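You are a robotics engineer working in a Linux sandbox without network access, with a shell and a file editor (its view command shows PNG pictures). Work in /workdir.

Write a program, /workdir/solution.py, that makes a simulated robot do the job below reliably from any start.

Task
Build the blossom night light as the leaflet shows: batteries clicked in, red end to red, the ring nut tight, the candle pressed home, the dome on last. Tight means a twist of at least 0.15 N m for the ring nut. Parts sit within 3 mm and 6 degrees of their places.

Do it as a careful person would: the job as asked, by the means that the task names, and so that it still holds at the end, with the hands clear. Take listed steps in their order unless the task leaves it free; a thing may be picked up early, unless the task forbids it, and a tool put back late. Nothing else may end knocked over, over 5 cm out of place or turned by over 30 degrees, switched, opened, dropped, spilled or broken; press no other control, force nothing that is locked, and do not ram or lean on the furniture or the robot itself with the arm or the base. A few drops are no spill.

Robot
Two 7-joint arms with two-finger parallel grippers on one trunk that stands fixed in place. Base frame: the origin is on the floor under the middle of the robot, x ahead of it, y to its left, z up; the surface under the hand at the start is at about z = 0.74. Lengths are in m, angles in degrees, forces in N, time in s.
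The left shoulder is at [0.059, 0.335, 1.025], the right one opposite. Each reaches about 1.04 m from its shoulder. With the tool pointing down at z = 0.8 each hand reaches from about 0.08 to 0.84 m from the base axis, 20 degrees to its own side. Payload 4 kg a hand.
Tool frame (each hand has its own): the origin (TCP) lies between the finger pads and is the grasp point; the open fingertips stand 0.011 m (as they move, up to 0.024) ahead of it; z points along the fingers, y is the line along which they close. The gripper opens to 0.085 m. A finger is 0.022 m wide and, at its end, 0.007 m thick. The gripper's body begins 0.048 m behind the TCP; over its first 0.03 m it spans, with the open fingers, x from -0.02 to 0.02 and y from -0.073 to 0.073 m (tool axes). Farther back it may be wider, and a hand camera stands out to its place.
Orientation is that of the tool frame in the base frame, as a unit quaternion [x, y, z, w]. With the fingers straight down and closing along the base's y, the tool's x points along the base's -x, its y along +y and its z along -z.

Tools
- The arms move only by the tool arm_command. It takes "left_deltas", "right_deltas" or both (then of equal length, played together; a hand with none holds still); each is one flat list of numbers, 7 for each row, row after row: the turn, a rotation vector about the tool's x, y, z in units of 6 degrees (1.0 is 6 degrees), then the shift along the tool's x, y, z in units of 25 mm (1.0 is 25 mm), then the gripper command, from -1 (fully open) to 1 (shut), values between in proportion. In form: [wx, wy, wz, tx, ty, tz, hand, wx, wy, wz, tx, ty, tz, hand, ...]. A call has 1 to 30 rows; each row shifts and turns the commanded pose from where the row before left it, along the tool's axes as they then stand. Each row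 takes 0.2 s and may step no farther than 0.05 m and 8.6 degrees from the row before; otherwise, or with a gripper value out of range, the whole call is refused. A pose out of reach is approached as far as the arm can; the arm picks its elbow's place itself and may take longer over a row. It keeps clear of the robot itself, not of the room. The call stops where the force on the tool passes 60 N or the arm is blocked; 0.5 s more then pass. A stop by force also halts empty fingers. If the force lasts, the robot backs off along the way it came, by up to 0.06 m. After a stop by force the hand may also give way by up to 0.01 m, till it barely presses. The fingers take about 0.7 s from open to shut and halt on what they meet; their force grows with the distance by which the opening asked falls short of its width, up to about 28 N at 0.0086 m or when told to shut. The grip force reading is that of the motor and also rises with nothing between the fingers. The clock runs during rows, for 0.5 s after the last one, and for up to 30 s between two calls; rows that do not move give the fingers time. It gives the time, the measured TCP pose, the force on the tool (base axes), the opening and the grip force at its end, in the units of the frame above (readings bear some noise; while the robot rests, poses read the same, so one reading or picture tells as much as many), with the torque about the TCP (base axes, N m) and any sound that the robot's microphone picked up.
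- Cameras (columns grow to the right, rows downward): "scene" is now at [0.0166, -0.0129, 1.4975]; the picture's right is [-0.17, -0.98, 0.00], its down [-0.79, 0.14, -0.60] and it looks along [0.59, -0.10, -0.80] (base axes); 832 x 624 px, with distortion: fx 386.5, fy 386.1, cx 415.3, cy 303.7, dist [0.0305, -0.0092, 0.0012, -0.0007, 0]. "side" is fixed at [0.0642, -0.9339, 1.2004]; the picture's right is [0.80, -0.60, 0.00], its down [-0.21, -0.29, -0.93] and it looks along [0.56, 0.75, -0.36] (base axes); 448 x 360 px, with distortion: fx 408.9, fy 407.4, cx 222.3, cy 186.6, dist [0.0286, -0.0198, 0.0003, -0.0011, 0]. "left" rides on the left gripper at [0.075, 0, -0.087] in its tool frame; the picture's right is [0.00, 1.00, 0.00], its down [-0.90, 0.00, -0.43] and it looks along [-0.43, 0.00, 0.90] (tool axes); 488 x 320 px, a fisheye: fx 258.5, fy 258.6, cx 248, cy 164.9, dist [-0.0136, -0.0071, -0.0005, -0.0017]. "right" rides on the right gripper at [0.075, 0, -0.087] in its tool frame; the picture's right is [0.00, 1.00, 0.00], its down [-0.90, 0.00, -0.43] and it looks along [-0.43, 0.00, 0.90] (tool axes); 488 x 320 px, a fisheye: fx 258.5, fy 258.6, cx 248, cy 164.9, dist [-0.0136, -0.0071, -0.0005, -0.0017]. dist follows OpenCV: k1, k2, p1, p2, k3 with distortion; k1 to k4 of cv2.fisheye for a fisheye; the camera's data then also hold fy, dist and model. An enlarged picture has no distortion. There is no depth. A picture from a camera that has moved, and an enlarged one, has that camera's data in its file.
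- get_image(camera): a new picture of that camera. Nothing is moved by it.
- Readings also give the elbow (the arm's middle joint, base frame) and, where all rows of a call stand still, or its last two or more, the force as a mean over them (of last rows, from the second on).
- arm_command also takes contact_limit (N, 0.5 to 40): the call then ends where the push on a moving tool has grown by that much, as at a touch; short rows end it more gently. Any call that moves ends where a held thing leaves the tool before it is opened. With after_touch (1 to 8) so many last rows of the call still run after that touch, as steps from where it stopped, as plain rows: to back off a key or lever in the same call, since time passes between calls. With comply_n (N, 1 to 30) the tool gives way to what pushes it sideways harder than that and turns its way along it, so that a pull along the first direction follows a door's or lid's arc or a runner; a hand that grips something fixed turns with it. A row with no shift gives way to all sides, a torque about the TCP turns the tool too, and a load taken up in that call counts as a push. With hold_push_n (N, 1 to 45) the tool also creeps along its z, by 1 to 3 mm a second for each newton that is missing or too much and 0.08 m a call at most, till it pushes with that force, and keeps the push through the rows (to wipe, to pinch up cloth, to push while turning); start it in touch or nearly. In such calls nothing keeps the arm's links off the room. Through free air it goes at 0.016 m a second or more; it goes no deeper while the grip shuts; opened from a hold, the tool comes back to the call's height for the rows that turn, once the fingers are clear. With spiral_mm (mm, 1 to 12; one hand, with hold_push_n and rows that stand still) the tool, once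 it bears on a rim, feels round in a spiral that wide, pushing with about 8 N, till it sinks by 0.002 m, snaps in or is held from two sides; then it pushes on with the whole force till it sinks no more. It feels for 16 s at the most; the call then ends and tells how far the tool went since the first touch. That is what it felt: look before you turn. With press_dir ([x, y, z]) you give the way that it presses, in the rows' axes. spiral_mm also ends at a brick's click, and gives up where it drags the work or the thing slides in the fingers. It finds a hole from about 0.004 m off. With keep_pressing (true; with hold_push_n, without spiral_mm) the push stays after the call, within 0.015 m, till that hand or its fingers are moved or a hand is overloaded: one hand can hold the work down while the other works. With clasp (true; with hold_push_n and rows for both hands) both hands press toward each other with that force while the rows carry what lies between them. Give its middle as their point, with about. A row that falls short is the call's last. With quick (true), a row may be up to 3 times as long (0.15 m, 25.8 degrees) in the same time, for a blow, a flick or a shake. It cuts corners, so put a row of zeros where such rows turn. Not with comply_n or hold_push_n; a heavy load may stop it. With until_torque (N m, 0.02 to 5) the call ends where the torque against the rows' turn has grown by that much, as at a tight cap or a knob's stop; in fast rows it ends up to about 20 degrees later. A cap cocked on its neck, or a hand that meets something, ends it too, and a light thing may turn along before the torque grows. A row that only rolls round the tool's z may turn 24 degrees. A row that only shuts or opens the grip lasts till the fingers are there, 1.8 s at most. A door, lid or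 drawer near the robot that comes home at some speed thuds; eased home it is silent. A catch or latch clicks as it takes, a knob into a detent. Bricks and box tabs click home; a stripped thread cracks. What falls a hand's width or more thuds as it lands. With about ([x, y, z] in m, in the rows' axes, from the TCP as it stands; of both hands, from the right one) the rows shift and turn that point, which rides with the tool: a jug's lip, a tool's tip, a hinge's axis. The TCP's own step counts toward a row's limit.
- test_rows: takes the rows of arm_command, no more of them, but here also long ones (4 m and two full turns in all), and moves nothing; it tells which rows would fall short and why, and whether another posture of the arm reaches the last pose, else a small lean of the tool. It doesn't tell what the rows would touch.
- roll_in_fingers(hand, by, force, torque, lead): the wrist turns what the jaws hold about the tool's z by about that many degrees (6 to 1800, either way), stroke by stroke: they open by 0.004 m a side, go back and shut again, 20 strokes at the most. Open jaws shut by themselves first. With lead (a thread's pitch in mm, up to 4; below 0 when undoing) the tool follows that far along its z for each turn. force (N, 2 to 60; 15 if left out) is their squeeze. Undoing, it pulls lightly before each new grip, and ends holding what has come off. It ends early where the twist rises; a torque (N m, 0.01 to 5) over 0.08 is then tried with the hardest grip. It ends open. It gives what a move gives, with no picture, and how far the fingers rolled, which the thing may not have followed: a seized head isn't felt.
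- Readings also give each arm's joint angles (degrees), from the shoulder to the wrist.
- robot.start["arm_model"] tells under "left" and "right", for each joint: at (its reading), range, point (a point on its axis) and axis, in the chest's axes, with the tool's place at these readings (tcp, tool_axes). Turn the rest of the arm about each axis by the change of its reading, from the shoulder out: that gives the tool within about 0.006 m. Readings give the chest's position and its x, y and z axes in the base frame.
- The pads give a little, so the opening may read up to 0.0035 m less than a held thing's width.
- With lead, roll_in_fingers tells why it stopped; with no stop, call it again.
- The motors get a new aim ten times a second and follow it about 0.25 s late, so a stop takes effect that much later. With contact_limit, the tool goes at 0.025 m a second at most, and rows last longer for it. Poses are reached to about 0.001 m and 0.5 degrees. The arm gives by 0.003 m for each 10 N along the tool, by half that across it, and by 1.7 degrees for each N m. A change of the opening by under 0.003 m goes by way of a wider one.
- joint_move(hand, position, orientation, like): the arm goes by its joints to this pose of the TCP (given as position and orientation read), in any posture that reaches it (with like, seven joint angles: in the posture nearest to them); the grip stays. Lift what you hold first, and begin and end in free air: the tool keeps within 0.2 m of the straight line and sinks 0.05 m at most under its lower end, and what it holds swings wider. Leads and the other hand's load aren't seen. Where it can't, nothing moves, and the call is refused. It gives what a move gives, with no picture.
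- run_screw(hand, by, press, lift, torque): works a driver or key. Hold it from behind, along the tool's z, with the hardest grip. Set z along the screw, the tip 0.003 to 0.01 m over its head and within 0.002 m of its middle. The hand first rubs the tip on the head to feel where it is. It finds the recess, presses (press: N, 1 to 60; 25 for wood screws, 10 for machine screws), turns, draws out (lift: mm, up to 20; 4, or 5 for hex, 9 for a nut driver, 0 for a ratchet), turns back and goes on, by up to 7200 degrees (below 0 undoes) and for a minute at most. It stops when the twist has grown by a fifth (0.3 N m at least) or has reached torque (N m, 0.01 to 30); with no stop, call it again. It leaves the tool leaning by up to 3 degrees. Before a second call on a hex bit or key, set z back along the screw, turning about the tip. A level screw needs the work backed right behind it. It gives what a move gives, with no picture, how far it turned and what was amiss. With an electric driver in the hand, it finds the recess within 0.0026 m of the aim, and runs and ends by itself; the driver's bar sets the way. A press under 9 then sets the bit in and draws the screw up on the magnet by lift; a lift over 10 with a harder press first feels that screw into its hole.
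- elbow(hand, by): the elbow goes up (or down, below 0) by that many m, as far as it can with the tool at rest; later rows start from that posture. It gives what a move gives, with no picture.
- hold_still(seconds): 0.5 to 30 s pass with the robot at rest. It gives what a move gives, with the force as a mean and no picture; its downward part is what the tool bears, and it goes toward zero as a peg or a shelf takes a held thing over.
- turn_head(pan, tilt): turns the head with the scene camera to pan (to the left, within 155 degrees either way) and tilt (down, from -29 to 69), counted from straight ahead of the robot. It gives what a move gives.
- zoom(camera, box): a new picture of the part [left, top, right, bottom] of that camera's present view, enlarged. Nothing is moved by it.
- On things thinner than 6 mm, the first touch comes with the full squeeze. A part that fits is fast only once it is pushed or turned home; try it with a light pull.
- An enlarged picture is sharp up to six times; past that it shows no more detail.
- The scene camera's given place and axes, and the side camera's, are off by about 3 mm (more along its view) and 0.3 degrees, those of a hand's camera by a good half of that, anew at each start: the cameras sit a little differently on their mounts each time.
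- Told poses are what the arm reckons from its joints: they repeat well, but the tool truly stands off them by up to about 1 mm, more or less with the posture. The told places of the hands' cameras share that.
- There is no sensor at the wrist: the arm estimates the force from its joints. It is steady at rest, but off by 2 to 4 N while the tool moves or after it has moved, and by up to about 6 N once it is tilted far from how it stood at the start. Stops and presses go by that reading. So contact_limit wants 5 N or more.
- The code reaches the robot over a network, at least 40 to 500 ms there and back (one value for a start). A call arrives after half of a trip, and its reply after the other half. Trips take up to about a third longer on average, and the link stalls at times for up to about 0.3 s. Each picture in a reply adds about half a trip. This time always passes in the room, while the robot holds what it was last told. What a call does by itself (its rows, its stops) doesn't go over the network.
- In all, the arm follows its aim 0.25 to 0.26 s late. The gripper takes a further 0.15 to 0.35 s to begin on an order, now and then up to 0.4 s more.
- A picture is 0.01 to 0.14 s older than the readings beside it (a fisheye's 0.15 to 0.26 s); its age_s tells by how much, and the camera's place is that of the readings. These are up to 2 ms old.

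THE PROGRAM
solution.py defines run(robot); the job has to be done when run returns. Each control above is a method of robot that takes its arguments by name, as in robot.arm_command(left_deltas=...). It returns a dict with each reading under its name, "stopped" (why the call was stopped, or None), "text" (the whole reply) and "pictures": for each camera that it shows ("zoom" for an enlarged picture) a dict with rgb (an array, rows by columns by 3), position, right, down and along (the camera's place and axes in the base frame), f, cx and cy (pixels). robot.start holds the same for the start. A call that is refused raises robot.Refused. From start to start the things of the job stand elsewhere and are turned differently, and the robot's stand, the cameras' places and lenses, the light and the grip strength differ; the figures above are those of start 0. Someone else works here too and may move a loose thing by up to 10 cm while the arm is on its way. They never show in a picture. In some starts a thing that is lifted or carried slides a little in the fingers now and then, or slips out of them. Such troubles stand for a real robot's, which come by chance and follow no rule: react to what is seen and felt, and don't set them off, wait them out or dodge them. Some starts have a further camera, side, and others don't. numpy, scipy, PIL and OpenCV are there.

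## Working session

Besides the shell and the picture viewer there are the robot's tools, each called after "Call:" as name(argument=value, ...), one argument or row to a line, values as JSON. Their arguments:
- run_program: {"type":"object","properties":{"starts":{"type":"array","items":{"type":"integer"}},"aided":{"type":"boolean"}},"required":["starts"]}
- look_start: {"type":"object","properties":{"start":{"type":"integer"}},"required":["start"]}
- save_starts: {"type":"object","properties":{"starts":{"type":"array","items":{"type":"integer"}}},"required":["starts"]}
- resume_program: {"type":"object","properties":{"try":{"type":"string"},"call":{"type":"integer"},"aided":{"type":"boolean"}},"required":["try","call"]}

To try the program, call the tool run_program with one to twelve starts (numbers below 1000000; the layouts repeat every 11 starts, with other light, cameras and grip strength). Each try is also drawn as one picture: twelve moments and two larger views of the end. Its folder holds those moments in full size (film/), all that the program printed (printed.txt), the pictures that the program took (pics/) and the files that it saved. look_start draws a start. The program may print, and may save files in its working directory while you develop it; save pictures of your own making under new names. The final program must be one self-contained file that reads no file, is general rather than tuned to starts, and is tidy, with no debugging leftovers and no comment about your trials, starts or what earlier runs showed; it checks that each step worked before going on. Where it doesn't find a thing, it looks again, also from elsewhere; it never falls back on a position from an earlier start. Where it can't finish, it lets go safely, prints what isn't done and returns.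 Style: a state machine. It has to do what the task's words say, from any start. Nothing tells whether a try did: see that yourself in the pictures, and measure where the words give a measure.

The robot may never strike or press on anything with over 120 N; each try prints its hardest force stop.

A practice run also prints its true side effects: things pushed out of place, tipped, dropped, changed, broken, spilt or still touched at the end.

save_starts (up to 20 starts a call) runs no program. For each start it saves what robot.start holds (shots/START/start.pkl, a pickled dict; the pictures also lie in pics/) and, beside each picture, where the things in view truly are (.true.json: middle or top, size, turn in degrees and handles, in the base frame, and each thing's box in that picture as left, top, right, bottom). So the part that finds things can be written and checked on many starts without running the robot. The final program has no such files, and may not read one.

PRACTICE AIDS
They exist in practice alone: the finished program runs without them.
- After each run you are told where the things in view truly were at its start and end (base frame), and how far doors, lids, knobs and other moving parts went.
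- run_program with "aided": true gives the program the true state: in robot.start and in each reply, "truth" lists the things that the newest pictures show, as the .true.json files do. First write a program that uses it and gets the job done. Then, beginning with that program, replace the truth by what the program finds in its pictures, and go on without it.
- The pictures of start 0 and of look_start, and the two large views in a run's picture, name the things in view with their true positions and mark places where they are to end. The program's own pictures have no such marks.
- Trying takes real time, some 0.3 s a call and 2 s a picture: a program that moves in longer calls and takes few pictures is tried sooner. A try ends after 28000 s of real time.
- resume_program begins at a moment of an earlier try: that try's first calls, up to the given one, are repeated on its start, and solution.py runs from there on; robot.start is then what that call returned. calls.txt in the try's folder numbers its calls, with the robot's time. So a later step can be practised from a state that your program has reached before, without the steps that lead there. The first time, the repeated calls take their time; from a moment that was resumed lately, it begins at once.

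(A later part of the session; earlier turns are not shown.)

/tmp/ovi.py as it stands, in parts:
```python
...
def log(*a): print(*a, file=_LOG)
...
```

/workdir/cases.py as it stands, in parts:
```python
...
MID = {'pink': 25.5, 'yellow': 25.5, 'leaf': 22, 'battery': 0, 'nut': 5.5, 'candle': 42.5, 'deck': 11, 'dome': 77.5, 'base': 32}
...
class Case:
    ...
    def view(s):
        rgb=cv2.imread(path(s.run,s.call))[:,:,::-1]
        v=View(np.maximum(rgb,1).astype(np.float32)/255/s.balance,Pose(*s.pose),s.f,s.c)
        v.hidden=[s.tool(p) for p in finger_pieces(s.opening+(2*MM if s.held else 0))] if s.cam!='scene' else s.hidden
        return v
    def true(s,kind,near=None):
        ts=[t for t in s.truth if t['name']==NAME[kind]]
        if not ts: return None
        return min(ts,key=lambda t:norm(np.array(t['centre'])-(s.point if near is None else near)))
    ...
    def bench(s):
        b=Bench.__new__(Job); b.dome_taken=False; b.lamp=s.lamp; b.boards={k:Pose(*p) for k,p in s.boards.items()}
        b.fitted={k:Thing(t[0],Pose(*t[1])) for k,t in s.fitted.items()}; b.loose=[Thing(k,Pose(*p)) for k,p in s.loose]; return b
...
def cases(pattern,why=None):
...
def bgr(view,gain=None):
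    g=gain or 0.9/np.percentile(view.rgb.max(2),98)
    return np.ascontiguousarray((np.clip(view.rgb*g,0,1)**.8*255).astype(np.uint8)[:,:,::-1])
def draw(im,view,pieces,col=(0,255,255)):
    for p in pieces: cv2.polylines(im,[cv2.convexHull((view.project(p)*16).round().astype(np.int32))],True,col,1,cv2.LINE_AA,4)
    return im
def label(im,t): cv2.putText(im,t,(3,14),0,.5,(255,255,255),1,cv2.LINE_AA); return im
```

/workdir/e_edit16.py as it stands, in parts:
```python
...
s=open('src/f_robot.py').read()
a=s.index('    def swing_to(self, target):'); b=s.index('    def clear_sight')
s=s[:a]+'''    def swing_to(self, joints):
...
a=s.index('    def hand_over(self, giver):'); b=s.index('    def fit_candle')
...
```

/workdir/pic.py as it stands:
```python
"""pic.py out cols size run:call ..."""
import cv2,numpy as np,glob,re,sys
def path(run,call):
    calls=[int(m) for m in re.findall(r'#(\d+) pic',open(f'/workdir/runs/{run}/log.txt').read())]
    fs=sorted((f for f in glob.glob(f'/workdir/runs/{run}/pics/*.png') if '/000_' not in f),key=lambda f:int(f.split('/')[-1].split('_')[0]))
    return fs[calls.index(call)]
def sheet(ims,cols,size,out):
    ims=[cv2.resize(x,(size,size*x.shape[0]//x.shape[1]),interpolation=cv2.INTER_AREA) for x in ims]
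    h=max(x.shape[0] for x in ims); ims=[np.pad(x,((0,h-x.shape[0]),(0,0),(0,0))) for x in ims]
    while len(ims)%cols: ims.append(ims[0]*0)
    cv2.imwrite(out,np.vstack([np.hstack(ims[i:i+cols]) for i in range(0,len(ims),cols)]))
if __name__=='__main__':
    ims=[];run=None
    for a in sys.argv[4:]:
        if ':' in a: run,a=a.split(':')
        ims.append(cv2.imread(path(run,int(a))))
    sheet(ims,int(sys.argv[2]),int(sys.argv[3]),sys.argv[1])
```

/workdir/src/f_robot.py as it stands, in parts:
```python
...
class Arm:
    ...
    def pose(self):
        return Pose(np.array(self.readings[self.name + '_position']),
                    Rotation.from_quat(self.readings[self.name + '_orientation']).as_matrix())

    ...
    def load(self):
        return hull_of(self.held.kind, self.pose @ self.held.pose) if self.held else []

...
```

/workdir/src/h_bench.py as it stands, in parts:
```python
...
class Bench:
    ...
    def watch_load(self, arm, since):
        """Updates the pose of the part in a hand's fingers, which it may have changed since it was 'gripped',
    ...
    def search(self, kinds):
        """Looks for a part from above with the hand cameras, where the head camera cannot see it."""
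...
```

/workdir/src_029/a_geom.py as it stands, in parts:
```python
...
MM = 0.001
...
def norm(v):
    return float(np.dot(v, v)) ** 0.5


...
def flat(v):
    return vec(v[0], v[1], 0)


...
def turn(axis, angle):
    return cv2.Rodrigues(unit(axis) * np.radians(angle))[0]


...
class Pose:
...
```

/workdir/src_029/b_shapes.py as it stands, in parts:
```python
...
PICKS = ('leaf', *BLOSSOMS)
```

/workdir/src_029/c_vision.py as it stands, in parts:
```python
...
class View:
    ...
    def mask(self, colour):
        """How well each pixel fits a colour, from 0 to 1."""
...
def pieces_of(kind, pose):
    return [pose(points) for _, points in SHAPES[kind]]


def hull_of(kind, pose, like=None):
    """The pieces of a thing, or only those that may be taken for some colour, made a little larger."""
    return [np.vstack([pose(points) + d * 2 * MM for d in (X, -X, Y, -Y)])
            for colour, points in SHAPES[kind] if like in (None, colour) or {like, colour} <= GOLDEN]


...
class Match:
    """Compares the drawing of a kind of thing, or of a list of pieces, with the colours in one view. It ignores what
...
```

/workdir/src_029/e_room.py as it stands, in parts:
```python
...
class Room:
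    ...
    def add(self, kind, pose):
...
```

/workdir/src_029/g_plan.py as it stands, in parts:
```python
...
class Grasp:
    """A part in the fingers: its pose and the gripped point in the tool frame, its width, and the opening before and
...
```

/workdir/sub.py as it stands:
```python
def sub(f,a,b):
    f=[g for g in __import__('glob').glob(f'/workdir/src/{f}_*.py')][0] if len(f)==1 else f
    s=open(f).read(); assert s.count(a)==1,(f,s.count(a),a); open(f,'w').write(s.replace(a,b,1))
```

```bash
cd /workdir; grep -n '!!!\|TEST' runs/030_start1/log.txt | head -12; n=$(grep -n 'TEST hand over' runs/030_start1/log.txt | cut -d: -f1); sed -n "$((n-16)),$((n+75))p" runs/030_start1/log.txt | grep -v ' pic \|^   [a-z]\|    fit' | cut -c1-200
```

```text
104:!!! Hitch('TEST setback')
119:!!! Hitch('TEST setback')
242:!!! Hitch('the battery does not click in')
332:!!! Hitch('TEST setback')
349:!!! Hitch('TEST setback')
438:!!! Hitch('TEST setback')
454:TEST hand over
467:!!! Hitch('the nut left the fingers')
507:!!! Hitch('the nut left the fingers')
780:!!! Hitch('TEST setback')
797:!!! Hitch('TEST setback')
1094:!!! Hitch('TEST setback')
!!! Hitch('TEST setback')
=== recover at 337s call 202
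  #203 339s l5 [582.5 -44.8 923.3] f-0 l0 op31.9 F[0 -2 -2] j7 49,55,-21/-44  
  #204 343s l18 [388.5 369.7 867.2] f40 l0 op31.9 F[0 -2 -1] j7 33,25,-2/-63  
glance 1s base [582.0 -45.5 772.0] y-89.1 t0.0 h0 ERR [1.0 0.5 0.0] true y-89 t0
=== fit_nut at 343s call 205
  #206 348s l16 [581.8 -46.3 863.1] f0 l1 op31.9 F[0 -2 0] j7 50,57,-20/-47  
lamp 0s base [581.5 -45.6 772.0] y-89.1 t0.0 h0 ERR [0.5 0.4 0.0] true y-89 t0 | deck [581.5 -45.6 781.0] y-89.1 t0.0 h0 ERR [0.5 1.4 0.0] true y-89 t0
load True nut [581.8 -46.2 841.2] y-0.0 t0.4 h10 ERR [-1.2 0.8 -1.8] true y-29 t1 in [-0.3 -0.1 21.9] [1.4 0.0] TRUEin [0.9 0.7 20.1]
  #209 350s l6 [582.5 -45.3 923.4] f0 l1 op31.9 F[-1 -1 -2] j7 49,54,-22/-45  
TEST hand over
  #210 354s l18 [390.0 369.6 867.7] f40 l0 op31.6 F[0 -2 -1] j7 32,25,-1/-63  
  #211 360s l26 [548.9 98.5 1099.0] f-0 l90 op31.6 F[-1 -1 -2] j7 -2,43,49/44  
  #212 362s l4 [549.1 18.9 1100.0] f0 l90 op31.6 F[-2 -0 -2] j7 5,42,49/47  
  #213 368s r23 [549.8 -100.8 1098.5] f-90 l90 op45.2 F[3 -3 -3] j7 -5,43,-41/-45  
  #214 369s r5 [550.4 -19.0 1100.5] f90 l90 op45.2 F[4 -2 -3] j7 2,42,-41/-42  
  #215 371s r1 [550.3 -19.3 1100.6] f90 l90 op31.6 F[4 -2 -3] j7 2,42,-41/-42  
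  #216 372s l1 [549.4 19.1 1100.2] f0 l90 op45.5 F[-2 -2 -0] j7 5,42,48/46  
  #217 374s l4 [549.1 100.1 1099.8] f0 l90 op45.5 F[-1 -2 0] j7 -2,43,49/44  
  #218 379s l22 [430.1 668.5 946.2] f40 l0 op45.5 F[1 -1 -0] j7 -18,35,23/-14  
  #219 379s l1 [431.0 669.3 950.8] f40 l0 op45.5 F[0 -2 -1] j7 -17,35,23/-14  
  #220 381s r4 [551.2 -98.1 1101.5] f90 l90 op31.6 F[3 -3 -3] j7 -5,43,-41/-45  
  #221 385s r27 [437.7 -342.8 1101.5] f-46 l13 op0.0 F[0 -2 -2] j7 4,10,-30/-50  heard: thud
!!! Hitch('the nut left the fingers')
=== recover at 385s call 221
  #222 386s r1 [438.0 -342.7 1101.4] f-46 l13 op8.1 F[1 -2 -1] j7 4,10,-30/-50  
  #223 390s r15 [431.4 -670.0 948.5] f-40 l0 op8.1 F[0 -1 0] j7 -26,32,16/-14  
survey 5s boards {'rack': ('[650.2 197.2 740.0]', 90.2), 'rest': ('[514.9 196.3 740.0]', 90.0), 'leaflet': ('[771.9 -47.2 740.0]', -0.1)} 
=== fit_nut at 390s call 229
plan nut [500 -263 740] t0 right c0.3 w32 take f60 l0 -> lamp  f60 l0 0s
  #230 399s r15 [501.1 -262.5 825.4] f-10 l0 op85.3 F[0 -1 -0] j7 17,35,-10/-45  
  #232 401s r6 [501.4 -263.5 827.7] f60 l0 op85.3 F[1 0 1] j7 -16,41,22/26  
measure 0s nut [499.6 -262.2 745.5] y0.0 t0.0 h0 ERR [-1.4 1.8 0.5] true y29 t0
plan nut [500 -262 740] t0 right c0.3 w32 take f60 l0 -> lamp  f60 l0 0s
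  #234 403s r4 [498.9 -261.4 800.6] f60 l0 op45.2 F[2 1 0] j7 -14,43,21/24  
  #235 405s r2 [499.4 -263.0 766.9] f60 l0 op45.2 F[1 -0 -0] j7 -12,46,18/20 cont8 
  #236 407s r1 [499.5 -263.1 767.2] f60 l0 op31.9 F[1 -0 -0] j7 -12,46,18/20  
load True nut [499.4 -263.0 745.5] y-0.0 t0.1 h-149 ERR [-0.6 -0.0 -0.5] true y29 t0 in [-0.0 -0.1 21.7] [0.0 0.0] TRUEin [0.3 0.4 21.2]
  #238 409s r5 [499.3 -263.4 811.8] f60 l0 op0.0 F[2 -0 -0] j7 -15,42,21/24  stopped in row 5 (right hand): the held thing left the tool; the commanded pose is now the measured one
!!! Hitch('the nut left the fingers')
=== recover at 409s call 238
  #239 411s r1 [499.4 -263.4 811.8] f60 l0 op8.1 F[2 -0 -0] j7 -15,42,21/24  
  #240 412s r5 [498.6 -263.5 871.7] f60 l0 op8.1 F[1 0 -0] j7 -18,36,26/28  
  #241 416s r16 [429.6 -670.5 950.6] f-40 l0 op8.1 F[1 -0 0] j7 -51,32,-4/-14  
survey 6s boards {'rack': ('[650.6 197.2 740.0]', 90.0), 'rest': ('[514.7 195.5 740.0]', 90.2), 'leaflet': ('[772.0 -47.3 740.0]', -0.1)} 
```

View /workdir/runs/030_start7/film.png

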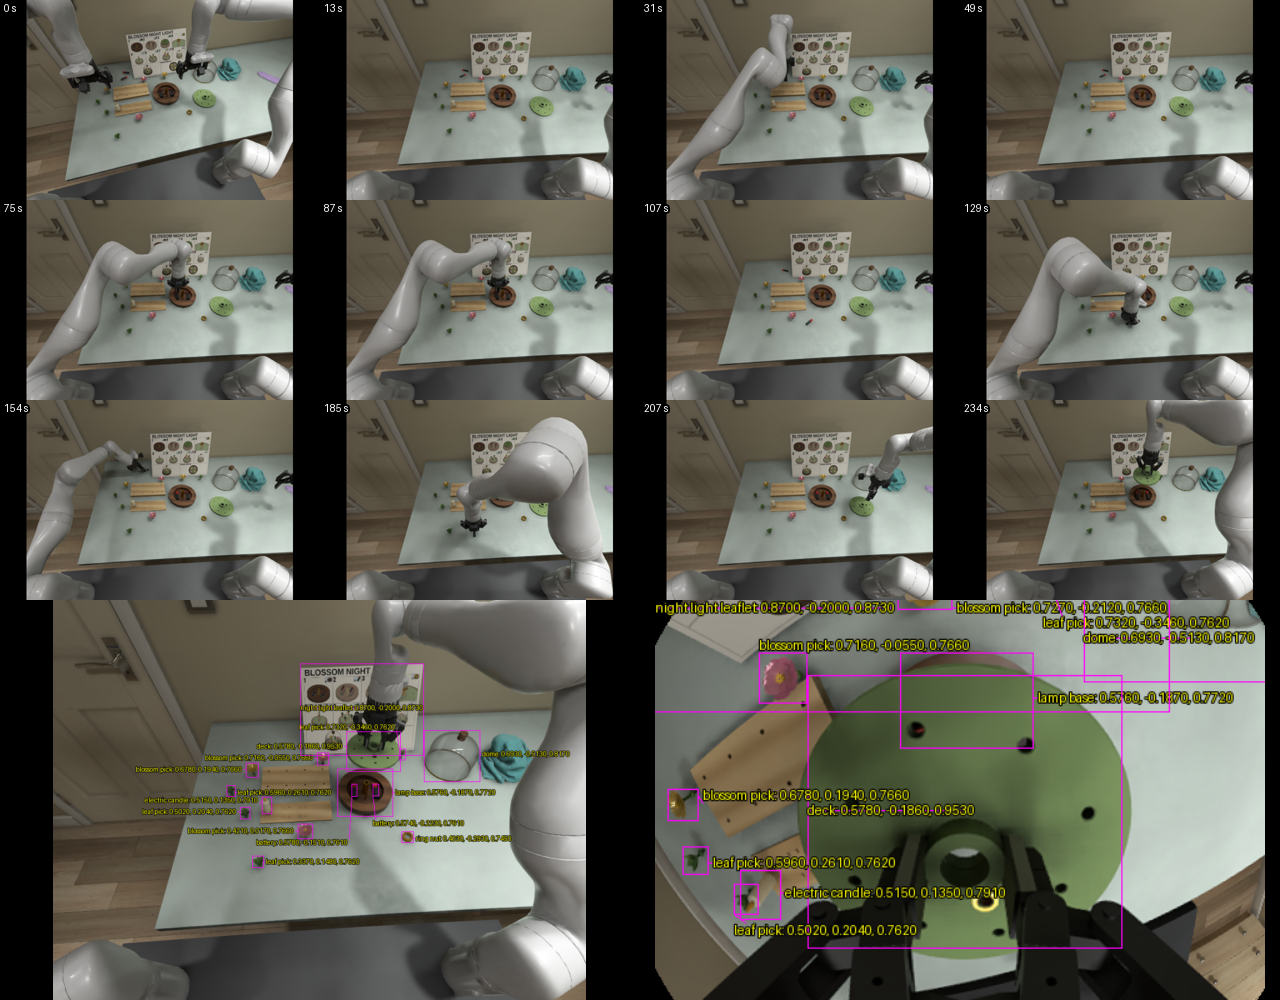

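```bash
cd /workdir && sed -n "165,275p" runs/030_start1/log.txt | grep -v ' pic \|^   [a-z]\|fit base\|^lamp' | cut -c1-185 | head -75
```

```text
    fit battery 0.81
load True battery [416.5 -22.0 747.2] y-100.1 t89.9 h-45 ERR [0.5 1.0 0.2] true y-135 t24 in [-0.7 0.1 20.4] [57.3 0.1] TRUEin [-0.4 1.2 20.6]
  #71 126s l5 [417.0 -22.4 812.6] f-45 l0 op13.9 F[-0 -1 -2] j7 68,46,29/-21  
  #72 129s l11 [581.9 -3.1 840.3] f2 l12 op13.9 F[0 -2 0] j7 48,54,1/-38  
    fit battery 0.82
load True battery [582.6 -7.4 820.4] y-87.8 t90.0 h2 ERR [1.6 0.6 1.4] true y-88 t8 in [0.6 0.0 20.4] [57.3 -0.1] TRUEin [-1.0 0.3 21.8]
  #75 131s l3 [580.1 -3.5 796.5] f1 l12 op13.9 F[-0 -1 0] j7 48,57,4/-38 cont10 
  #76 133s l6 [580.5 -3.4 782.2] f2 l12 op13.9 F[-1 -1 1] j7 47,58,5/-38 cont12 heard: snap
  #77 134s l1 [580.5 -3.7 782.3] f1 l12 op20.9 F[-0 -2 0] j7 47,58,4/-38  
  #78 136s l6 [580.4 -4.0 852.4] f1 l12 op20.9 F[0 -2 -2] j7 48,53,-0/-38  
=== fit_battery at 136s call 79
plan battery [378 285 747] t90 left c3.5 w14 take f-96 l8 -> lamp ('battery', 1) f-179 l14 0s
  #80 139s l11 [376.4 278.7 826.3] f-26 l8 op85.3 F[-1 -1 -0] j7 53,31,41/-33  
  #82 141s l6 [377.6 278.1 828.1] f-97 l8 op85.3 F[0 -1 -1] j7 29,25,80/38  
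    fit battery 0.87
    fit battery 0.90
measure 0s battery [378.9 283.8 747.2] y85.6 t90.0 h86 ERR [-0.1 0.8 0.2] true y-5 t0
plan battery [379 284 747] t90 left c4.4 w14 take f-94 l8 -> lamp ('battery', 1) f-179 l14 0s
  #84 143s l4 [377.9 281.0 801.6] f-94 l8 op28.4 F[-0 -2 -0] j7 27,29,79/32  
  #85 145s l2 [379.1 280.7 767.5] f-94 l8 op28.4 F[1 -2 -0] j7 26,34,79/23 cont8 
  #86 146s l1 [379.0 280.7 767.7] f-94 l8 op13.9 F[1 -2 -0] j7 26,34,79/23  
    fit battery 0.86
load True battery [378.9 283.3 747.2] y-42.4 t90.3 h85 ERR [-0.1 0.3 0.2] true y-5 t0 in [0.2 0.4 20.7] [-56.7 -0.9] TRUEin [0.5 0.3 20.8]
  #88 148s l5 [378.8 280.5 812.1] f-94 l8 op13.9 F[1 -1 -2] j7 27,27,78/33  
  #89 153s l19 [579.9 -85.3 839.6] f-179 l15 op13.9 F[0 -1 0] j7 44,63,128/123  
    fit battery 0.66
load True battery [582.4 -80.4 819.7] y91.7 t89.9 h2 ERR [0.4 1.6 0.7] true y-87 t12 in [0.2 0.4 20.7] [-56.7 -0.9] TRUEin [0.8 -1.2 20.9]
  #92 155s l3 [582.9 -83.5 797.1] f-178 l15 op13.9 F[-0 0 1] j7 44,66,127/121 cont10 
  #93 157s l7 [583.0 -83.1 790.7] f-178 l15 op13.9 F[0 0 -1] j7 44,66,126/121 cont12 stopped in row 6 (left hand): the force on the tool changed by as much as was asked; the commanded p
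  #94 159s l8 [582.8 -84.3 782.8] f-178 l14 op13.9 F[-7 4 18] j7 43,67,126/121 hold20 
  #95 161s l5 [582.0 -83.9 810.2] f-178 l14 op13.9 F[0 0 -0] j7 43,65,127/122  
  #96 162s l4 [582.3 -83.6 841.0] f-178 l15 op13.9 F[1 -0 -2] j7 43,64,128/123  
    fit battery 0.76
load True battery [586.2 -78.8 824.2] y141.5 t101.8 h5 ERR [2.2 2.2 1.2] true y-87 t14 in [-1.7 0.9 17.8] [-53.9 -1.3] TRUEin [0.7 -1.4 18.2]
  #99 165s l3 [577.1 -85.0 791.7] f179 l23 op13.9 F[-0 0 0] j7 49,60,116/106 cont10 
  #100 167s l6 [578.0 -85.1 785.8] f179 l23 op13.9 F[-0 1 1] j7 49,60,116/106 cont12 stopped in row 6 (left hand): the force on the tool changed by as much as was asked; the commanded p
  #101 169s l8 [578.6 -85.1 783.2] f179 l24 op13.9 F[-4 4 20] j7 49,60,115/105 hold20 
  #102 171s l5 [577.3 -84.5 809.9] f179 l23 op13.9 F[-0 0 -2] j7 49,58,116/107  
  #103 172s l4 [576.5 -84.5 835.6] f179 l23 op13.9 F[-0 -0 -1] j7 49,56,117/109  
    fit battery 0.85
load True battery [583.9 -80.2 819.5] y61.9 t83.1 h1 ERR [1.9 1.8 -0.5] true y-87 t19 in [-1.3 0.5 18.2] [-55.8 -0.8] TRUEin [0.2 -1.0 16.7]
  #106 175s l3 [579.1 -85.0 794.0] f178 l18 op13.9 F[0 0 1] j7 45,62,123/117 cont10 
  #107 177s l7 [578.8 -84.5 782.9] f178 l18 op13.9 F[1 0 1] j7 45,63,123/116 cont12 stopped in row 7 (left hand): the force on the tool changed by as much as was asked; the commanded po
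  #108 179s l8 [578.9 -84.6 782.5] f178 l18 op13.9 F[-7 7 20] j7 45,63,123/116 hold20 
  #109 180s l5 [579.4 -85.2 808.5] f178 l18 op13.9 F[-0 -1 -3] j7 45,61,124/117  
  #110 185s l17 [395.8 161.6 863.6] f-28 l18 op13.9 F[0 -3 -1] j7 49,39,41/-5  
  #111 189s l5 [396.5 161.3 778.1] f-27 l18 op13.9 F[1 -1 -0] j7 45,48,48/-6 cont10 
  #112 190s l5 [397.2 161.9 768.4] f-27 l18 op13.9 F[0 -2 0] j7 45,49,48/-6 cont6 stopped in row 5 (left hand): the force on the tool changed by as much as was asked; the commanded pose
  #113 192s l1 [397.4 161.8 769.0] f-27 l18 op20.3 F[0 -2 2] j7 45,49,48/-6  
  #114 193s l5 [397.1 161.4 819.3] f-27 l18 op20.3 F[-0 -1 -2] j7 47,44,44/-6  
!!! Hitch('the battery does not click in')
=== recover at 193s call 114
  #115 195s l5 [396.8 161.3 879.2] f-27 l18 op20.3 F[0 -1 -2] j7 49,37,39/-6  
  #116 199s l15 [431.6 669.9 949.3] f40 l0 op20.3 F[-1 -1 -1] j7 -7,43,35/-14  
survey 7s boards {'rack': ('[650.3 197.1 740.0]', 90.0), 'rest': ('[514.9 195.6 740.0]', 90.3), 'leaflet': ('[771.9 -47.1 740.0]', -0.0)} 
=== fit_battery at 199s call 122
plan battery [390 161 747] t90 right c3.0 w14 take f153 l0 -> lamp ('battery', 1) f1 l12 0s
  #123 213s r24 [389.4 161.6 827.3] f83 l0 op85.3 F[1 -1 0] j7 44,53,12/12  
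  #125 215s r6 [390.6 160.7 827.5] f154 l0 op85.3 F[0 -2 -0] j7 33,61,68/83  
    fit battery 0.75
    fit battery 0.75
measure 0s battery [389.7 160.7 747.2] y156.2 t90.0 h156 ERR [-1.3 0.7 0.2] true y64 t14
```

```bash
cd /workdir && n=$(grep -n 'does not find its hole' runs/030_start4/log.txt | cut -d: -f1); sed -n "$((n-135)),$((n+30))p" runs/030_start4/log.txt | grep -v ' pic \|^   [a-z]\|    fit\|cont5\|cont10\| [lr]1 ' | cut -c1-185 | head -70
```

```text
sed: invalid option -- '1'
Usage: sed [OPTION]... {script-only-if-no-other-script} [input-file]...

  -n, --quiet, --silent
                 suppress automatic printing of pattern space
      --debug
                 annotate program execution
  -e script, --expression=script
                 add the script to the commands to be executed
  -f script-file, --file=script-file
                 add the contents of script-file to the commands to be executed
  --follow-symlinks
                 follow symlinks when processing in place
  -i[SUFFIX], --in-place[=SUFFIX]
                 edit files in place (makes backup if SUFFIX supplied)
  -l N, --line-length=N
                 specify the desired line-wrap length for the 'l' command
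  --posix
                 disable all GNU extensions.
  -E, -r, --regexp-extended
                 use extended regular expressions in the script
                 (for portability use POSIX -E).
  -s, --separate
                 consider files as separate rather than as a single,
                 continuous long stream.
      --sandbox
                 operate in sandbox mode (disable e/r/w commands).
  -u, --unbuffered
                 load minimal amounts of data from the input files and flush
                 the output buffers more often
  -z, --null-data
                 separate lines by NUL characters
      --help     display this help and exit
      --version  output version information and exit

If no -e, --expression, -f, or --file option is given, then the first
non-option argument is taken as the sed script to interpret.  All
remaining arguments are names of input files; if no input files are
specified, then the standard input is read.

GNU sed home page: <https://www.gnu.org/software/sed/>.
General help using GNU software: <https://www.gnu.org/gethelp/>.
```

```bash
cd /workdir && cat > t_bat2.py <<'E'
import re,glob,numpy as np
V=lambda s:np.array([float(x) for x in s.split()])
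rows=[]
for f in sorted(glob.glob('runs/0[123][0-9]_*/log.txt')):
    if int(f[5:8])<19: continue
    L=open(f).read().split('\n'); lamp=bat=tool=None
    for i,l in enumerate(L):
        m=re.match(r'\s+#\d+ \d+s [lr]\d+ \[([^\]]*)\] f(\S+) l(\d+)',l)
        if m:
            p=V(m[1])
            if 'cont10' in l and bat is not None and i+2<len(L) and 'cont12' in L[i+1]:
                res='snap' if 'snap' in L[i+1] else 'press' if 'snap' in L[i+2] else 'FAIL'
                p2=V(re.search(r'\[([^\]]*)\]',L[i+1])[1])
                c=bat[0]+(p-bat[1]); y=np.radians(lamp[1]); d=c-lamp[0]
                lx=d[0]*np.cos(y)+d[1]*np.sin(y); ly=-d[0]*np.sin(y)+d[1]*np.cos(y)
                camred=np.cos(np.radians(float(m[2])-lamp[1]-90))>0
                rows.append((f[5:-8],res,abs(lx)-36,ly,camred,int(m[3]),lamp[2],bat[2],p2[2],bat[3],bat[4]))
                bat=None
            tool=p
        m=re.match(r'lamp \S+ base \[([^\]]*)\] y(\S+) .*?ERR \[([^\]]*)\] true y(\S+)',l)
        if m:
            y=np.radians(float(m[4])); e=V(m[3]); lamp=(V(m[1])-e,float(m[4]),-e[0]*np.sin(y)+e[1]*np.cos(y))
        m=re.match(r'load \w+ battery \[([^\]]*)\] y\S+ t(\S+) .*?ERR \[([^\]]*)\].* in \[(\S+)',l)
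        if m and lamp:
            e=V(m[3]); y=np.radians(lamp[1]); bat=(V(m[1])-e,tool,-e[0]*np.sin(y)+e[1]*np.cos(y),float(m[2]),float(m[4]))
print(len(rows))
for res in ('snap','press','FAIL'):
    for cam in (True,False):
        r=np.array([[x[2],x[3],x[6],x[7]] for x in rows if x[1]==res and x[4]==cam])
        if len(r): print(res,'cam at red' if cam else 'cam at dark',len(r),'lat,ax,lampErr,batErr mean',r.mean(0).round(2),'sd',r.std(0).round(2),'ax range',r[:,1].min().round(1),r[:,1].max().round(1))
for x in rows:
    if x[1]=='FAIL': print(x[0],*[round(float(v),1) for v in x[2:]])
print(np.sort([x[3] for x in rows if x[1]!='FAIL']).round(1))
E
python3 t_bat2.py; grep -c . runs/030_start4/log.txt; grep -n 'find its' runs/030_start4/log.txt
```

```text
84
snap cam at red 58 lat,ax,lampErr,batErr mean [-0.13  0.68  0.2  -0.4 ] sd [1.05 0.85 0.56 0.6 ] ax range -1.6 2.3
snap cam at dark 8 lat,ax,lampErr,batErr mean [-0.91  0.28  1.08  0.41] sd [0.68 1.   0.69 0.66] ax range -0.6 2.1
press cam at red 2 lat,ax,lampErr,batErr mean [ 0.56  1.15  0.25 -0.53] sd [0.66 0.15 0.55 0.47] ax range 1.0 1.3
press cam at dark 2 lat,ax,lampErr,batErr mean [-0.83  0.95  1.29  0.71] sd [0.63 0.75 0.49 0.91] ax range 0.2 1.7
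FAIL cam at red 1 lat,ax,lampErr,batErr mean [-0.68  0.97  0.58 -0.18] sd [0. 0. 0. 0.] ax range 1.0 1.0
FAIL cam at dark 13 lat,ax,lampErr,batErr mean [ 0.02 -0.18  1.77  1.13] sd [0.54 2.51 0.62 1.35] ax range -5.5 3.0
019_start31 -0.7 1.5 0.0 19.0 2.1 -0.6 787.4 92.6 0.9
022_start45 -0.0 -3.7 0.0 19.0 1.4 2.2 782.1 97.1 -2.4
022_start45 0.2 -2.2 0.0 19.0 1.4 1.3 781.8 90.2 -2.4
022_start45 0.8 2.1 0.0 20.0 2.2 1.2 781.8 89.9 -2.4
022_start45 0.2 -1.8 0.0 19.0 2.3 3.0 782.8 89.9 -2.4
022_start45 -1.0 -1.9 0.0 19.0 2.1 2.1 781.7 89.9 -2.4
022_start45 0.5 -0.1 0.0 19.0 2.4 2.7 781.7 89.8 -2.4
022_start47 -0.7 1.0 1.0 17.0 0.6 -0.2 784.3 90.3 -1.2
022_start52 0.3 1.2 0.0 19.0 0.5 -1.4 786.4 91.4 -0.4
022_start52 -0.7 0.8 0.0 17.0 1.4 -0.1 780.7 87.4 -1.9
030_start1 0.3 2.7 0.0 15.0 2.4 0.5 790.7 89.9 0.2
030_start1 0.2 -5.5 0.0 23.0 0.7 2.3 785.8 101.8 -1.7
030_start1 0.6 3.0 0.0 18.0 2.2 1.9 782.9 83.1 -1.3
030_start9 -0.5 1.6 0.0 10.0 1.9 -0.4 791.0 89.6 1.0
[-1.6 -1.3 -1.  -0.7 -0.6 -0.6 -0.5 -0.4 -0.4 -0.4 -0.3 -0.3 -0.3 -0.2
 -0.2 -0.2 -0.1  0.   0.1  0.2  0.3  0.3  0.3  0.3  0.4  0.4  0.5  0.5
  0.5  0.5  0.5  0.6  0.6  0.7  0.7  0.7  0.7  0.7  0.8  0.8  0.9  0.9
  0.9  1.   1.   1.1  1.1  1.1  1.1  1.2  1.2  1.2  1.3  1.3  1.3  1.4
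  1.4  1.4  1.4  1.5  1.7  1.8  1.8  1.8  1.9  1.9  2.1  2.2  2.2  2.3]
1227
```

```bash
cd /workdir && cat > t_bat3.py <<'E'
from cases import *
o=[]
for run in sorted(glob.glob('runs/0[23][0-9]_*')):
    seen=set()
    for c in cases(run[5:]):
        b=[t for t in c.truth if t['name']=='lamp base']; bt=[t for t in c.truth if t['name']=='battery' and abs(t['centre'][2]-.761)<.0012]
        for t in bt if b else []:
            d=(np.array(t['centre'])-b[0]['centre'])@turn(Z,b[0]['yaw'])*1000
            k=(*np.round(d,1),)
            if k not in seen and abs(d[1])<4: seen.add(k); o.append([abs(d[0]),d[1]])
o=np.array(o); print(len(o),o.mean(0),o.std(0),np.percentile(o[:,1],[2,10,50,90,98]))
E
OMP_NUM_THREADS=1 python3 t_bat3.py; cat t_plan.py | head -30; grep -n '!!!' runs/030_start4/log.txt | tail -4;  tail -3 runs/030_start4/log.txt | cut -c1-150; ls runs/030_start4
```

```text
377 [35.88 -0.  ] [0.48 0.5 ] [-1.   -0.63  0.    0.63  1.  ]
from cases import *
from t_sur2 import old
class Fake:
    class Refused(Exception): pass
    def __init__(s,n): s.start=pickle.load(open(f'shots/{n}/start.pkl','rb'))
def views(n):
    if n in (1,6): return [c.view for c in cases(f'015_start{n}') if 'overview' in c.why or '_ovw' in c.why][6:12]
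    return old(n)[0]
def show(J,p,thing):
    if p is None: return 'NONE '+thing.kind+str(thing.pose.p)
    put=J.frames[p.place.frame]@p.put
    return '%s%s(%.2f,%.2f) %s c%.1f t%d->%s t%d'%(thing.kind[:4],'~' if thing.lying and thing.kind!='battery' else '',*thing.pose.p[:2],p.arm.name[0],p.cost,between(p.take.axis,-Z)+.5,p.place.frame[:2],between(put.axis,-Z)+.5)
def job(n):
    J=Job(Fake(n)); fn=f'/tmp/sur{n}.pkl'
    if not os.path.exists(fn):
        J.survey(views(n)); P=lambda p:(p.p,p.R)
        pickle.dump((P(J.lamp),{k:P(p) for k,p in J.boards.items()},[(t.kind,P(t.pose)) for t in J.loose],P(J.bare[0].pose),J.bare[0].focal,J.bare[0].centre,J.bare[1]),open(fn,'wb'))
    l,b,lo,vp,f,c,d=pickle.load(open(fn,'rb'))
    J.lamp=Pose(*l); J.boards={k:Pose(*p) for k,p in b.items()}; J.loose=[Thing(k,Pose(*p)) for k,p in lo]; J.bare=View(np.zeros(d.shape+(3,),np.float32),Pose(*vp),f,c),d
    return J
def simulate(J,limit=1.5):
    out=[]
    def do(pbk):
        owner=J.nearest_arm(J.lamp.p)
        for k in range(5):
            ts=sorted((t for t in J.loose if t.kind in pbk),key=lambda t: norm(t.middle-owner.shoulder)+t.lying*(t.kind in PICKS))
            if not ts: return
            t0=time.time()
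            for thing in ts:
                p=J.plan_for(thing,pbk[thing.kind],J.arms)
737:!!! Hitch('TEST setback')
752:!!! Hitch('TEST setback')
1144:!!! Hitch('TEST setback')
1159:!!! Hitch('TEST setback')
lamp 0s base [573.6 -207.0 772.0] y-106.3 t0.0 h0 ERR [0.6 -2.0 0.0] true y-106 t0 | deck [573.6 -207.0 781.0] y-106.3 t0.0 h0 ERR [-0.4 -1.0 0.0] tru
=== finish at 1162s call 626
  #627 1168s r16 [430.3 -669.8 949.7] f-40 l0 op85.3 F[-0 1 -1] j7 -56,33,-8/-14  
calls.txt
cases.pkl
film
film.png
log.txt
pics
printed.txt
solution.py
```

```bash
cd /workdir && python3 - <<'E'
import re,glob,numpy as np
for pat in ('measure \\S+','load True'):
    o=[]
    for f in glob.glob('runs/0[23][0-9]_*/log.txt'):
        for l in open(f):
            m=re.match(pat+r' battery \[(\S+) (\S+) (\S+)\] y\S+ t(\S+) h(\S+) ERR \[(\S+) (\S+) ',l)
            if m and float(m[3])<756:
                h=np.radians(float(m[5])); e=float(m[6])*np.cos(h)+float(m[7])*np.sin(h)
                if abs(e)<4:o.append(e)
    print(pat,len(o),np.mean(o).round(2),np.std(o).round(2))
E
grep -n '=== recover\|^plan\|^load\|^sight\|^sits\|^rack' runs/030_start4/log.txt | awk -F: '$1>900 && $1<1125' | cut -c1-175
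```

```text
measure \S+ 88 -0.24 0.87
load True 73 -0.53 0.81
901:load True leaf [589.4 -154.6 791.8] y120.0 t0.2 h146 ERR [0.4 0.4 -0.2] true y120 t1 in [-0.5 0.5 32.5] [0.5 0.4] TRUEin [-1.1 0.4 32.3]
909:sits True leaf [588.4 -155.0 792.0] y120.0 t0.0 h0 ERR [-0.6 -0.0 0.0] true y120 t0
910:plan yellow [415 168 740] t0 right c0.7 w40 take f90 l0 -> lamp ('pick', 7) f42 l0 0s
918:plan yellow [415 168 740] t1 right c0.7 w40 take f75 l1 -> lamp ('pick', 7) f42 l0 0s
924:load True yellow [415.5 168.9 765.5] y-0.0 t1.1 h74 ERR [-0.5 -0.1 -0.5] true y49 t0 in [0.1 -0.0 33.9] [0.3 0.0] TRUEin [0.3 0.4 33.4]
933:load True yellow [528.1 -230.6 833.8] y-33.4 t0.5 h-132 ERR [0.1 0.4 -0.2] true y16 t1 in [0.2 0.3 34.2] [-0.2 -0.1] TRUEin [-0.1 0.6 34.0]
934:=== recover at 869s call 464
946:load True yellow [530.4 -230.9 834.9] y-33.5 t0.6 h135 ERR [0.4 0.1 -1.1] true y15 t1 in [0.0 0.4 34.2] [-0.0 -0.2] TRUEin [-0.4 0.2 33.1]
947:=== recover at 879s call 470
971:plan yellow [420 -139 740] t0 right c0.6 w40 take f60 l8 -> lamp ('pick', 7) f36 l8 0s
979:plan yellow [421 -140 740] t2 right c0.8 w40 take f45 l10 -> lamp ('pick', 7) f24 l8 0s
985:load True yellow [421.4 -139.8 765.5] y-0.0 t1.7 h43 ERR [0.4 -0.8 -0.5] true y2 t1 in [3.8 -0.2 34.4] [-8.0 0.9] TRUEin [4.0 -1.0 33.9]
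994:load True yellow [530.3 -231.1 833.9] y-20.4 t0.2 h-101 ERR [-0.7 -1.1 -1.1] true y-18 t1 in [4.2 -0.2 35.4] [-8.0 1.1] TRUEin [5.1 -0.9 34.1]
999:load True yellow [524.9 -231.5 793.9] y-21.7 t10.0 h19 ERR [-5.1 -1.5 -2.1] true y-19 t1 in [-0.5 -0.8 36.7] [1.5 2.0] TRUEin [4.3 -0.1 33.8]
1005:sight yellow [562.0 23.7 971.4] y-101.9 t9.0 h140 ERR [0.0 0.7 -2.6] true y-99 t9 [-8.8 2.3] TRUEin [4.8 -0.6 33.8]
1013:load True yellow [528.3 -231.3 836.6] y-21.3 t0.1 h3 ERR [-0.7 -0.3 -1.4] true y-18 t0 in [3.8 -0.6 35.3] [-8.8 2.3] TRUEin [4.4 -0.5 33.7]
1018:load True yellow [524.6 -232.6 793.6] y-21.8 t10.3 h23 ERR [-4.4 -1.6 -2.4] true y-18 t1 in [-0.9 -1.0 36.9] [1.8 2.6] TRUEin [3.4 -0.5 33.9]
1026:sight yellow [562.2 22.3 969.6] y-102.0 t8.7 h137 ERR [0.2 0.3 -2.4] true y-98 t9 [-8.7 2.0] TRUEin [4.1 -0.4 34.3]
1034:load True yellow [527.2 -230.2 836.5] y-21.5 t0.3 h12 ERR [-0.8 -0.2 -1.5] true y-18 t0 in [3.7 -0.3 35.8] [-8.7 1.9] TRUEin [4.2 -0.1 34.2]
1039:load True yellow [523.7 -233.2 792.5] y-22.4 t10.2 h27 ERR [-5.3 -2.2 -3.5] true y-18 t0 in [-1.3 -0.4 38.1] [1.6 1.4] TRUEin [3.9 -0.1 33.8]
1041:=== recover at 980s call 523
1053:load True yellow [531.4 -228.6 836.4] y-21.7 t8.3 h-158 ERR [-1.6 -0.6 -4.6] true y-18 t11 in [1.6 0.1 37.7] [-6.5 1.2] TRUEin [3.5 0.2 33.2]
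1064:load True yellow [523.2 -232.9 791.4] y-22.0 t8.5 h12 ERR [-5.8 -1.9 -4.6] true y-17 t2 in [-2.2 -0.9 39.7] [1.9 2.8] TRUEin [3.3 -0.2 34.5]
1071:sight yellow [561.5 21.2 968.9] y-102.7 t8.3 h136 ERR [-1.5 0.2 -6.1] true y-98 t8 [-8.3 1.8] TRUEin [3.9 -1.6 33.6]
1079:load True yellow [528.0 -230.3 839.3] y-22.3 t0.0 h-7 ERR [-2.0 -1.3 -2.7] true y-18 t0 in [2.2 -0.2 37.1] [-8.3 1.8] TRUEin [4.1 -0.6 34.2]
1090:load True yellow [522.7 -233.2 791.8] y-22.8 t10.2 h19 ERR [-6.3 -2.2 -4.2] true y-17 t0 in [-2.2 -0.7 39.2] [1.8 2.6] TRUEin [3.8 -0.0 34.0]
1096:sight yellow [562.1 23.5 971.1] y-102.9 t8.7 h142 ERR [-0.9 0.5 -4.9] true y-97 t8 [-8.5 2.5] TRUEin [3.8 -1.1 34.2]
1104:load True yellow [527.1 -230.5 837.6] y-22.8 t0.3 h82 ERR [-0.9 -0.5 -2.4] true y-17 t1 in [2.6 -0.3 36.9] [-8.5 2.4] TRUEin [3.2 -0.3 34.4]
1109:load True yellow [528.6 -231.0 793.4] y-22.8 t0.2 h-49 ERR [-1.4 -1.0 -2.6] true y-17 t1 in [2.6 -0.3 36.9] [-8.5 2.4] TRUEin [3.9 -0.5 34.1]
1117:sits True yellow [529.0 -230.5 795.5] y-22.8 t0.0 h0 ERR [0.0 -0.5 -0.5] true y-16 t0
1119:plan dome [682 -454 740] t0 right c0.0 w27 take f15 l0 -> lamp  f45 l0 0s
```

```bash
cd /workdir && sed -n '990,1000p' runs/030_start4/log.txt | cut -c1-150; cat > t_bat.py <<'E'
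from cases import *
cs=[c for c in cases('030_start4') if 'watch_load' in c.why and 'plant' in c.why and c.held[0]=='yellow' and c.call>485]
ims=[]
for c in cs[:2]+cs[-2:]:
    v=c.view; im=bgr(v)
    held=Pose(*c.held[1]); pose=c.tool@held
    draw(im,v,pieces_of('yellow',pose))
    ims.append(label(im,c.tag))
    m=np.dstack([v.mask('gold'),v.mask('green'),v.mask('pit')*0]); ims.append((m*255).astype(np.uint8))
sheet(ims,4,380,'v/a.png')
E
OMP_NUM_THREADS=1 python3 t_bat.py
```

```text
    fit lamp marks 0.89
lamp 0s base [573.6 -206.2 772.0] y-106.6 t0.0 h0 ERR [0.6 -1.2 0.0] true y-106 t0 | deck [573.6 -206.2 781.0] y-106.6 t0.0 h0 ERR [-0.4 -0.2 0.0] tru
  #495 pic right
    fit yellow 0.95
load True yellow [530.3 -231.1 833.9] y-20.4 t0.2 h-101 ERR [-0.7 -1.1 -1.1] true y-18 t1 in [4.2 -0.2 35.4] [-8.0 1.1] TRUEin [5.1 -0.9 34.1]
  #496 930s r2 [530.1 -229.9 844.6] f24 l8 op40.0 F[-0 0 1] j7 -11,49,-18/-9 cont10 
  #497 933s r11 [530.4 -229.2 830.1] f24 l9 op40.0 F[0 2 2] j7 -10,50,-18/-10 cont5 
  #498 pic right
    fit yellow 0.82
load True yellow [524.9 -231.5 793.9] y-21.7 t10.0 h19 ERR [-5.1 -1.5 -2.1] true y-19 t1 in [-0.5 -0.8 36.7] [1.5 2.0] TRUEin [4.3 -0.1 33.8]
  #499 935s r4 [530.1 -229.6 854.9] f24 l8 op40.0 F[0 1 -1] j7 -10,48,-17/-9  
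```

View /workdir/v/a.png

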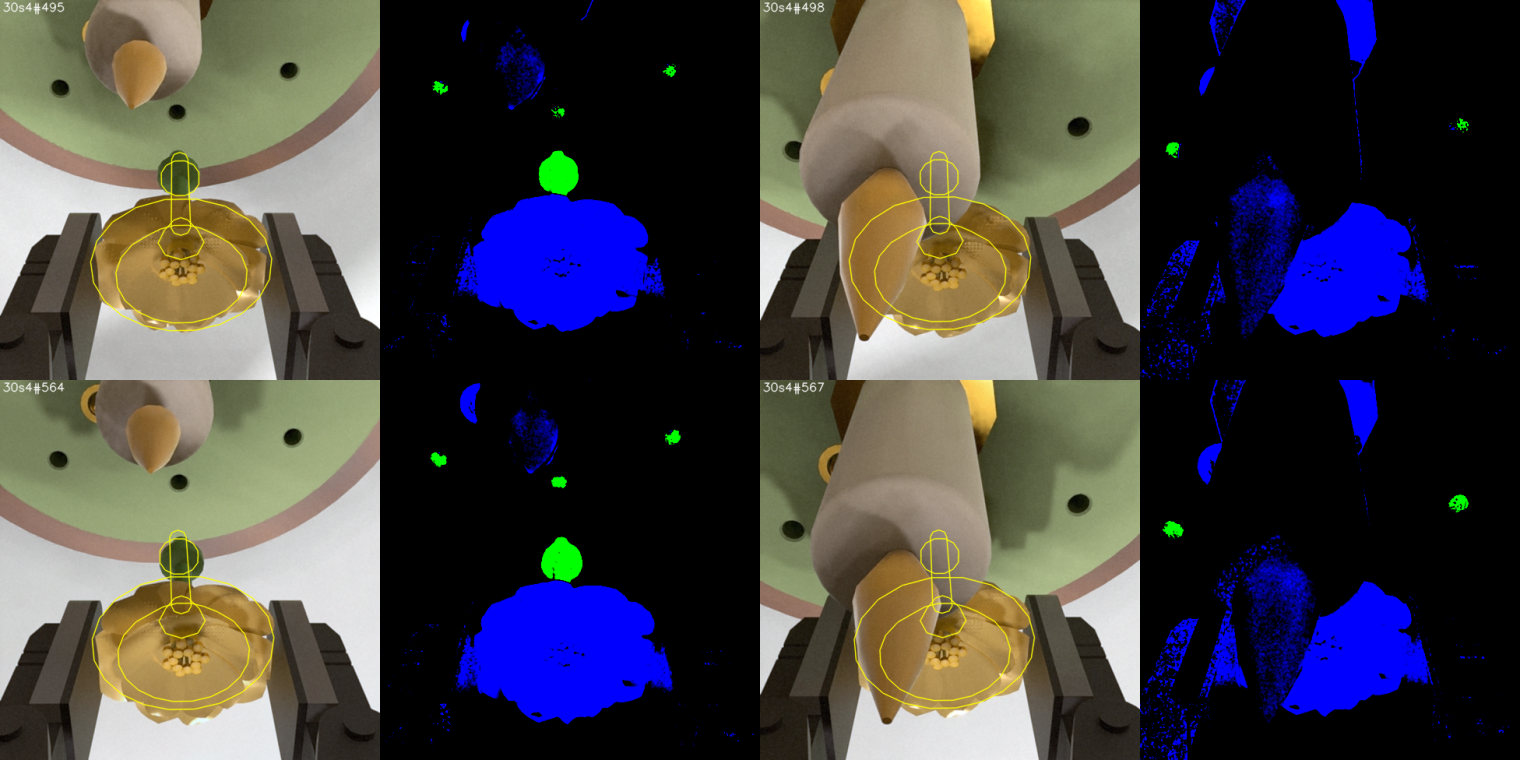

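```bash
cd /workdir && cat > t_load2.py <<'E'
from cases import *
import types
def run(cs):
    out=[]
    for c in cs:
        b=c.bench(); v=c.view
        g=Grasp(c.held[0],Pose(*c.held[1]),c.held[2],c.held[3],0,c.opening)
        arm=types.SimpleNamespace(held=g,pose=c.tool,load=hull_of(g.kind,c.tool@g.pose),load_has_slid=False,camera=types.SimpleNamespace(look=lambda *a:v))
        since='carried' if 'approach' in c.why else 'pushed'
        seen=b.watch_load(arm,since); p=c.tool@g.pose; mid=p(Z*MID[g.kind]*MM)
        t=c.true(g.kind,mid)
        out.append((c.tag,since=='pushed',seen is not None,norm(flat(mid-t['centre']))*1000,abs(p.tilt-t['tilt'])))
    return out
cs=[c for c in cases('0[23][0-9]_*') if 'watch_load' in c.why and 'plant' in c.why and c.held and c.truth and 'candle' in c.fitted and c.true(c.held[0]) and norm(flat(c.tool.p-c.lamp.p))<.1]
t0=time.time(); o=run(cs); pickle.dump(o,open(sys.argv[1],'wb'))
for pushed in (0,1):
    e=np.array([x[2:] for x in o if x[1]==pushed],float)
    print('pushed' if pushed else 'carried',len(e),'seen',e[:,0].mean().round(3),'pos',np.percentile(e[:,1],[50,90,97]),'>3mm',(e[:,1]>3).sum(),'tilt',np.percentile(e[:,2],[50,90,97]),'>5',(e[:,2]>5).sum())
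print(time.time()-t0)
E
OMP_NUM_THREADS=1 python3 t_load2.py /tmp/old.pkl
python3 - <<'E'
from sub import sub
sub('h', '''        matches = [Match(kind, view, pose, pixels=200 if large else 128, behind=behind)
''', '''        in_front = [piece for thing in self.built for piece in hull_of(thing.kind, thing.pose) if grasp.kind in PICKS
                    and thing.kind in PICKS + ('candle',) and view.depth(piece.mean(0)) < view.depth(pose(Z * 0.02))]
        matches = [Match(kind, view, pose, pixels=200 if large else 128, hidden=in_front, behind=behind)
''')
sub('c', '''    def ray(self, pixel):''', '''    def depth(self, point):
        return norm(point - self.pose.p)

    def ray(self, pixel):''')
E
OMP_NUM_THREADS=1 python3 t_load2.py /tmp/new.pkl; python3 - <<'E'
import pickle
a,b=pickle.load(open('/tmp/old.pkl','rb')),pickle.load(open('/tmp/new.pkl','rb'))
for x,y in zip(a,b):
    if abs(x[3]-y[3])>1.3 or x[2]!=y[2]: print(x[0],'P' if x[1] else 'c',x[2],round(x[3],1),round(x[4]),'->',y[2],round(y[3],1),round(y[4]))
E
```

```text
carried 227 seen 1.0 pos [1.   1.95 3.04] >3mm 7 tilt [0.71 2.79 6.78] >5 11
pushed 154 seen 1.0 pos [1.11 2.58 4.29] >3mm 11 tilt [0.71 2.57 7.52] >5 6
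23.401437997817993
carried 227 seen 1.0 pos [1.   1.95 3.04] >3mm 7 tilt [0.71 2.79 6.78] >5 11
pushed 154 seen 1.0 pos [1.06 2.24 3.22] >3mm 6 tilt [0.64 2.01 2.92] >5 1
22.245075225830078
30s4#498 P True 5.3 9 -> True 1.4 2
30s4#509 P True 4.7 9 -> True 0.4 0
30s4#522 P True 5.8 10 -> True 1.0 2
30s4#538 P True 6.1 6 -> True 2.2 0
30s4#556 P True 6.7 10 -> True 2.1 1
```

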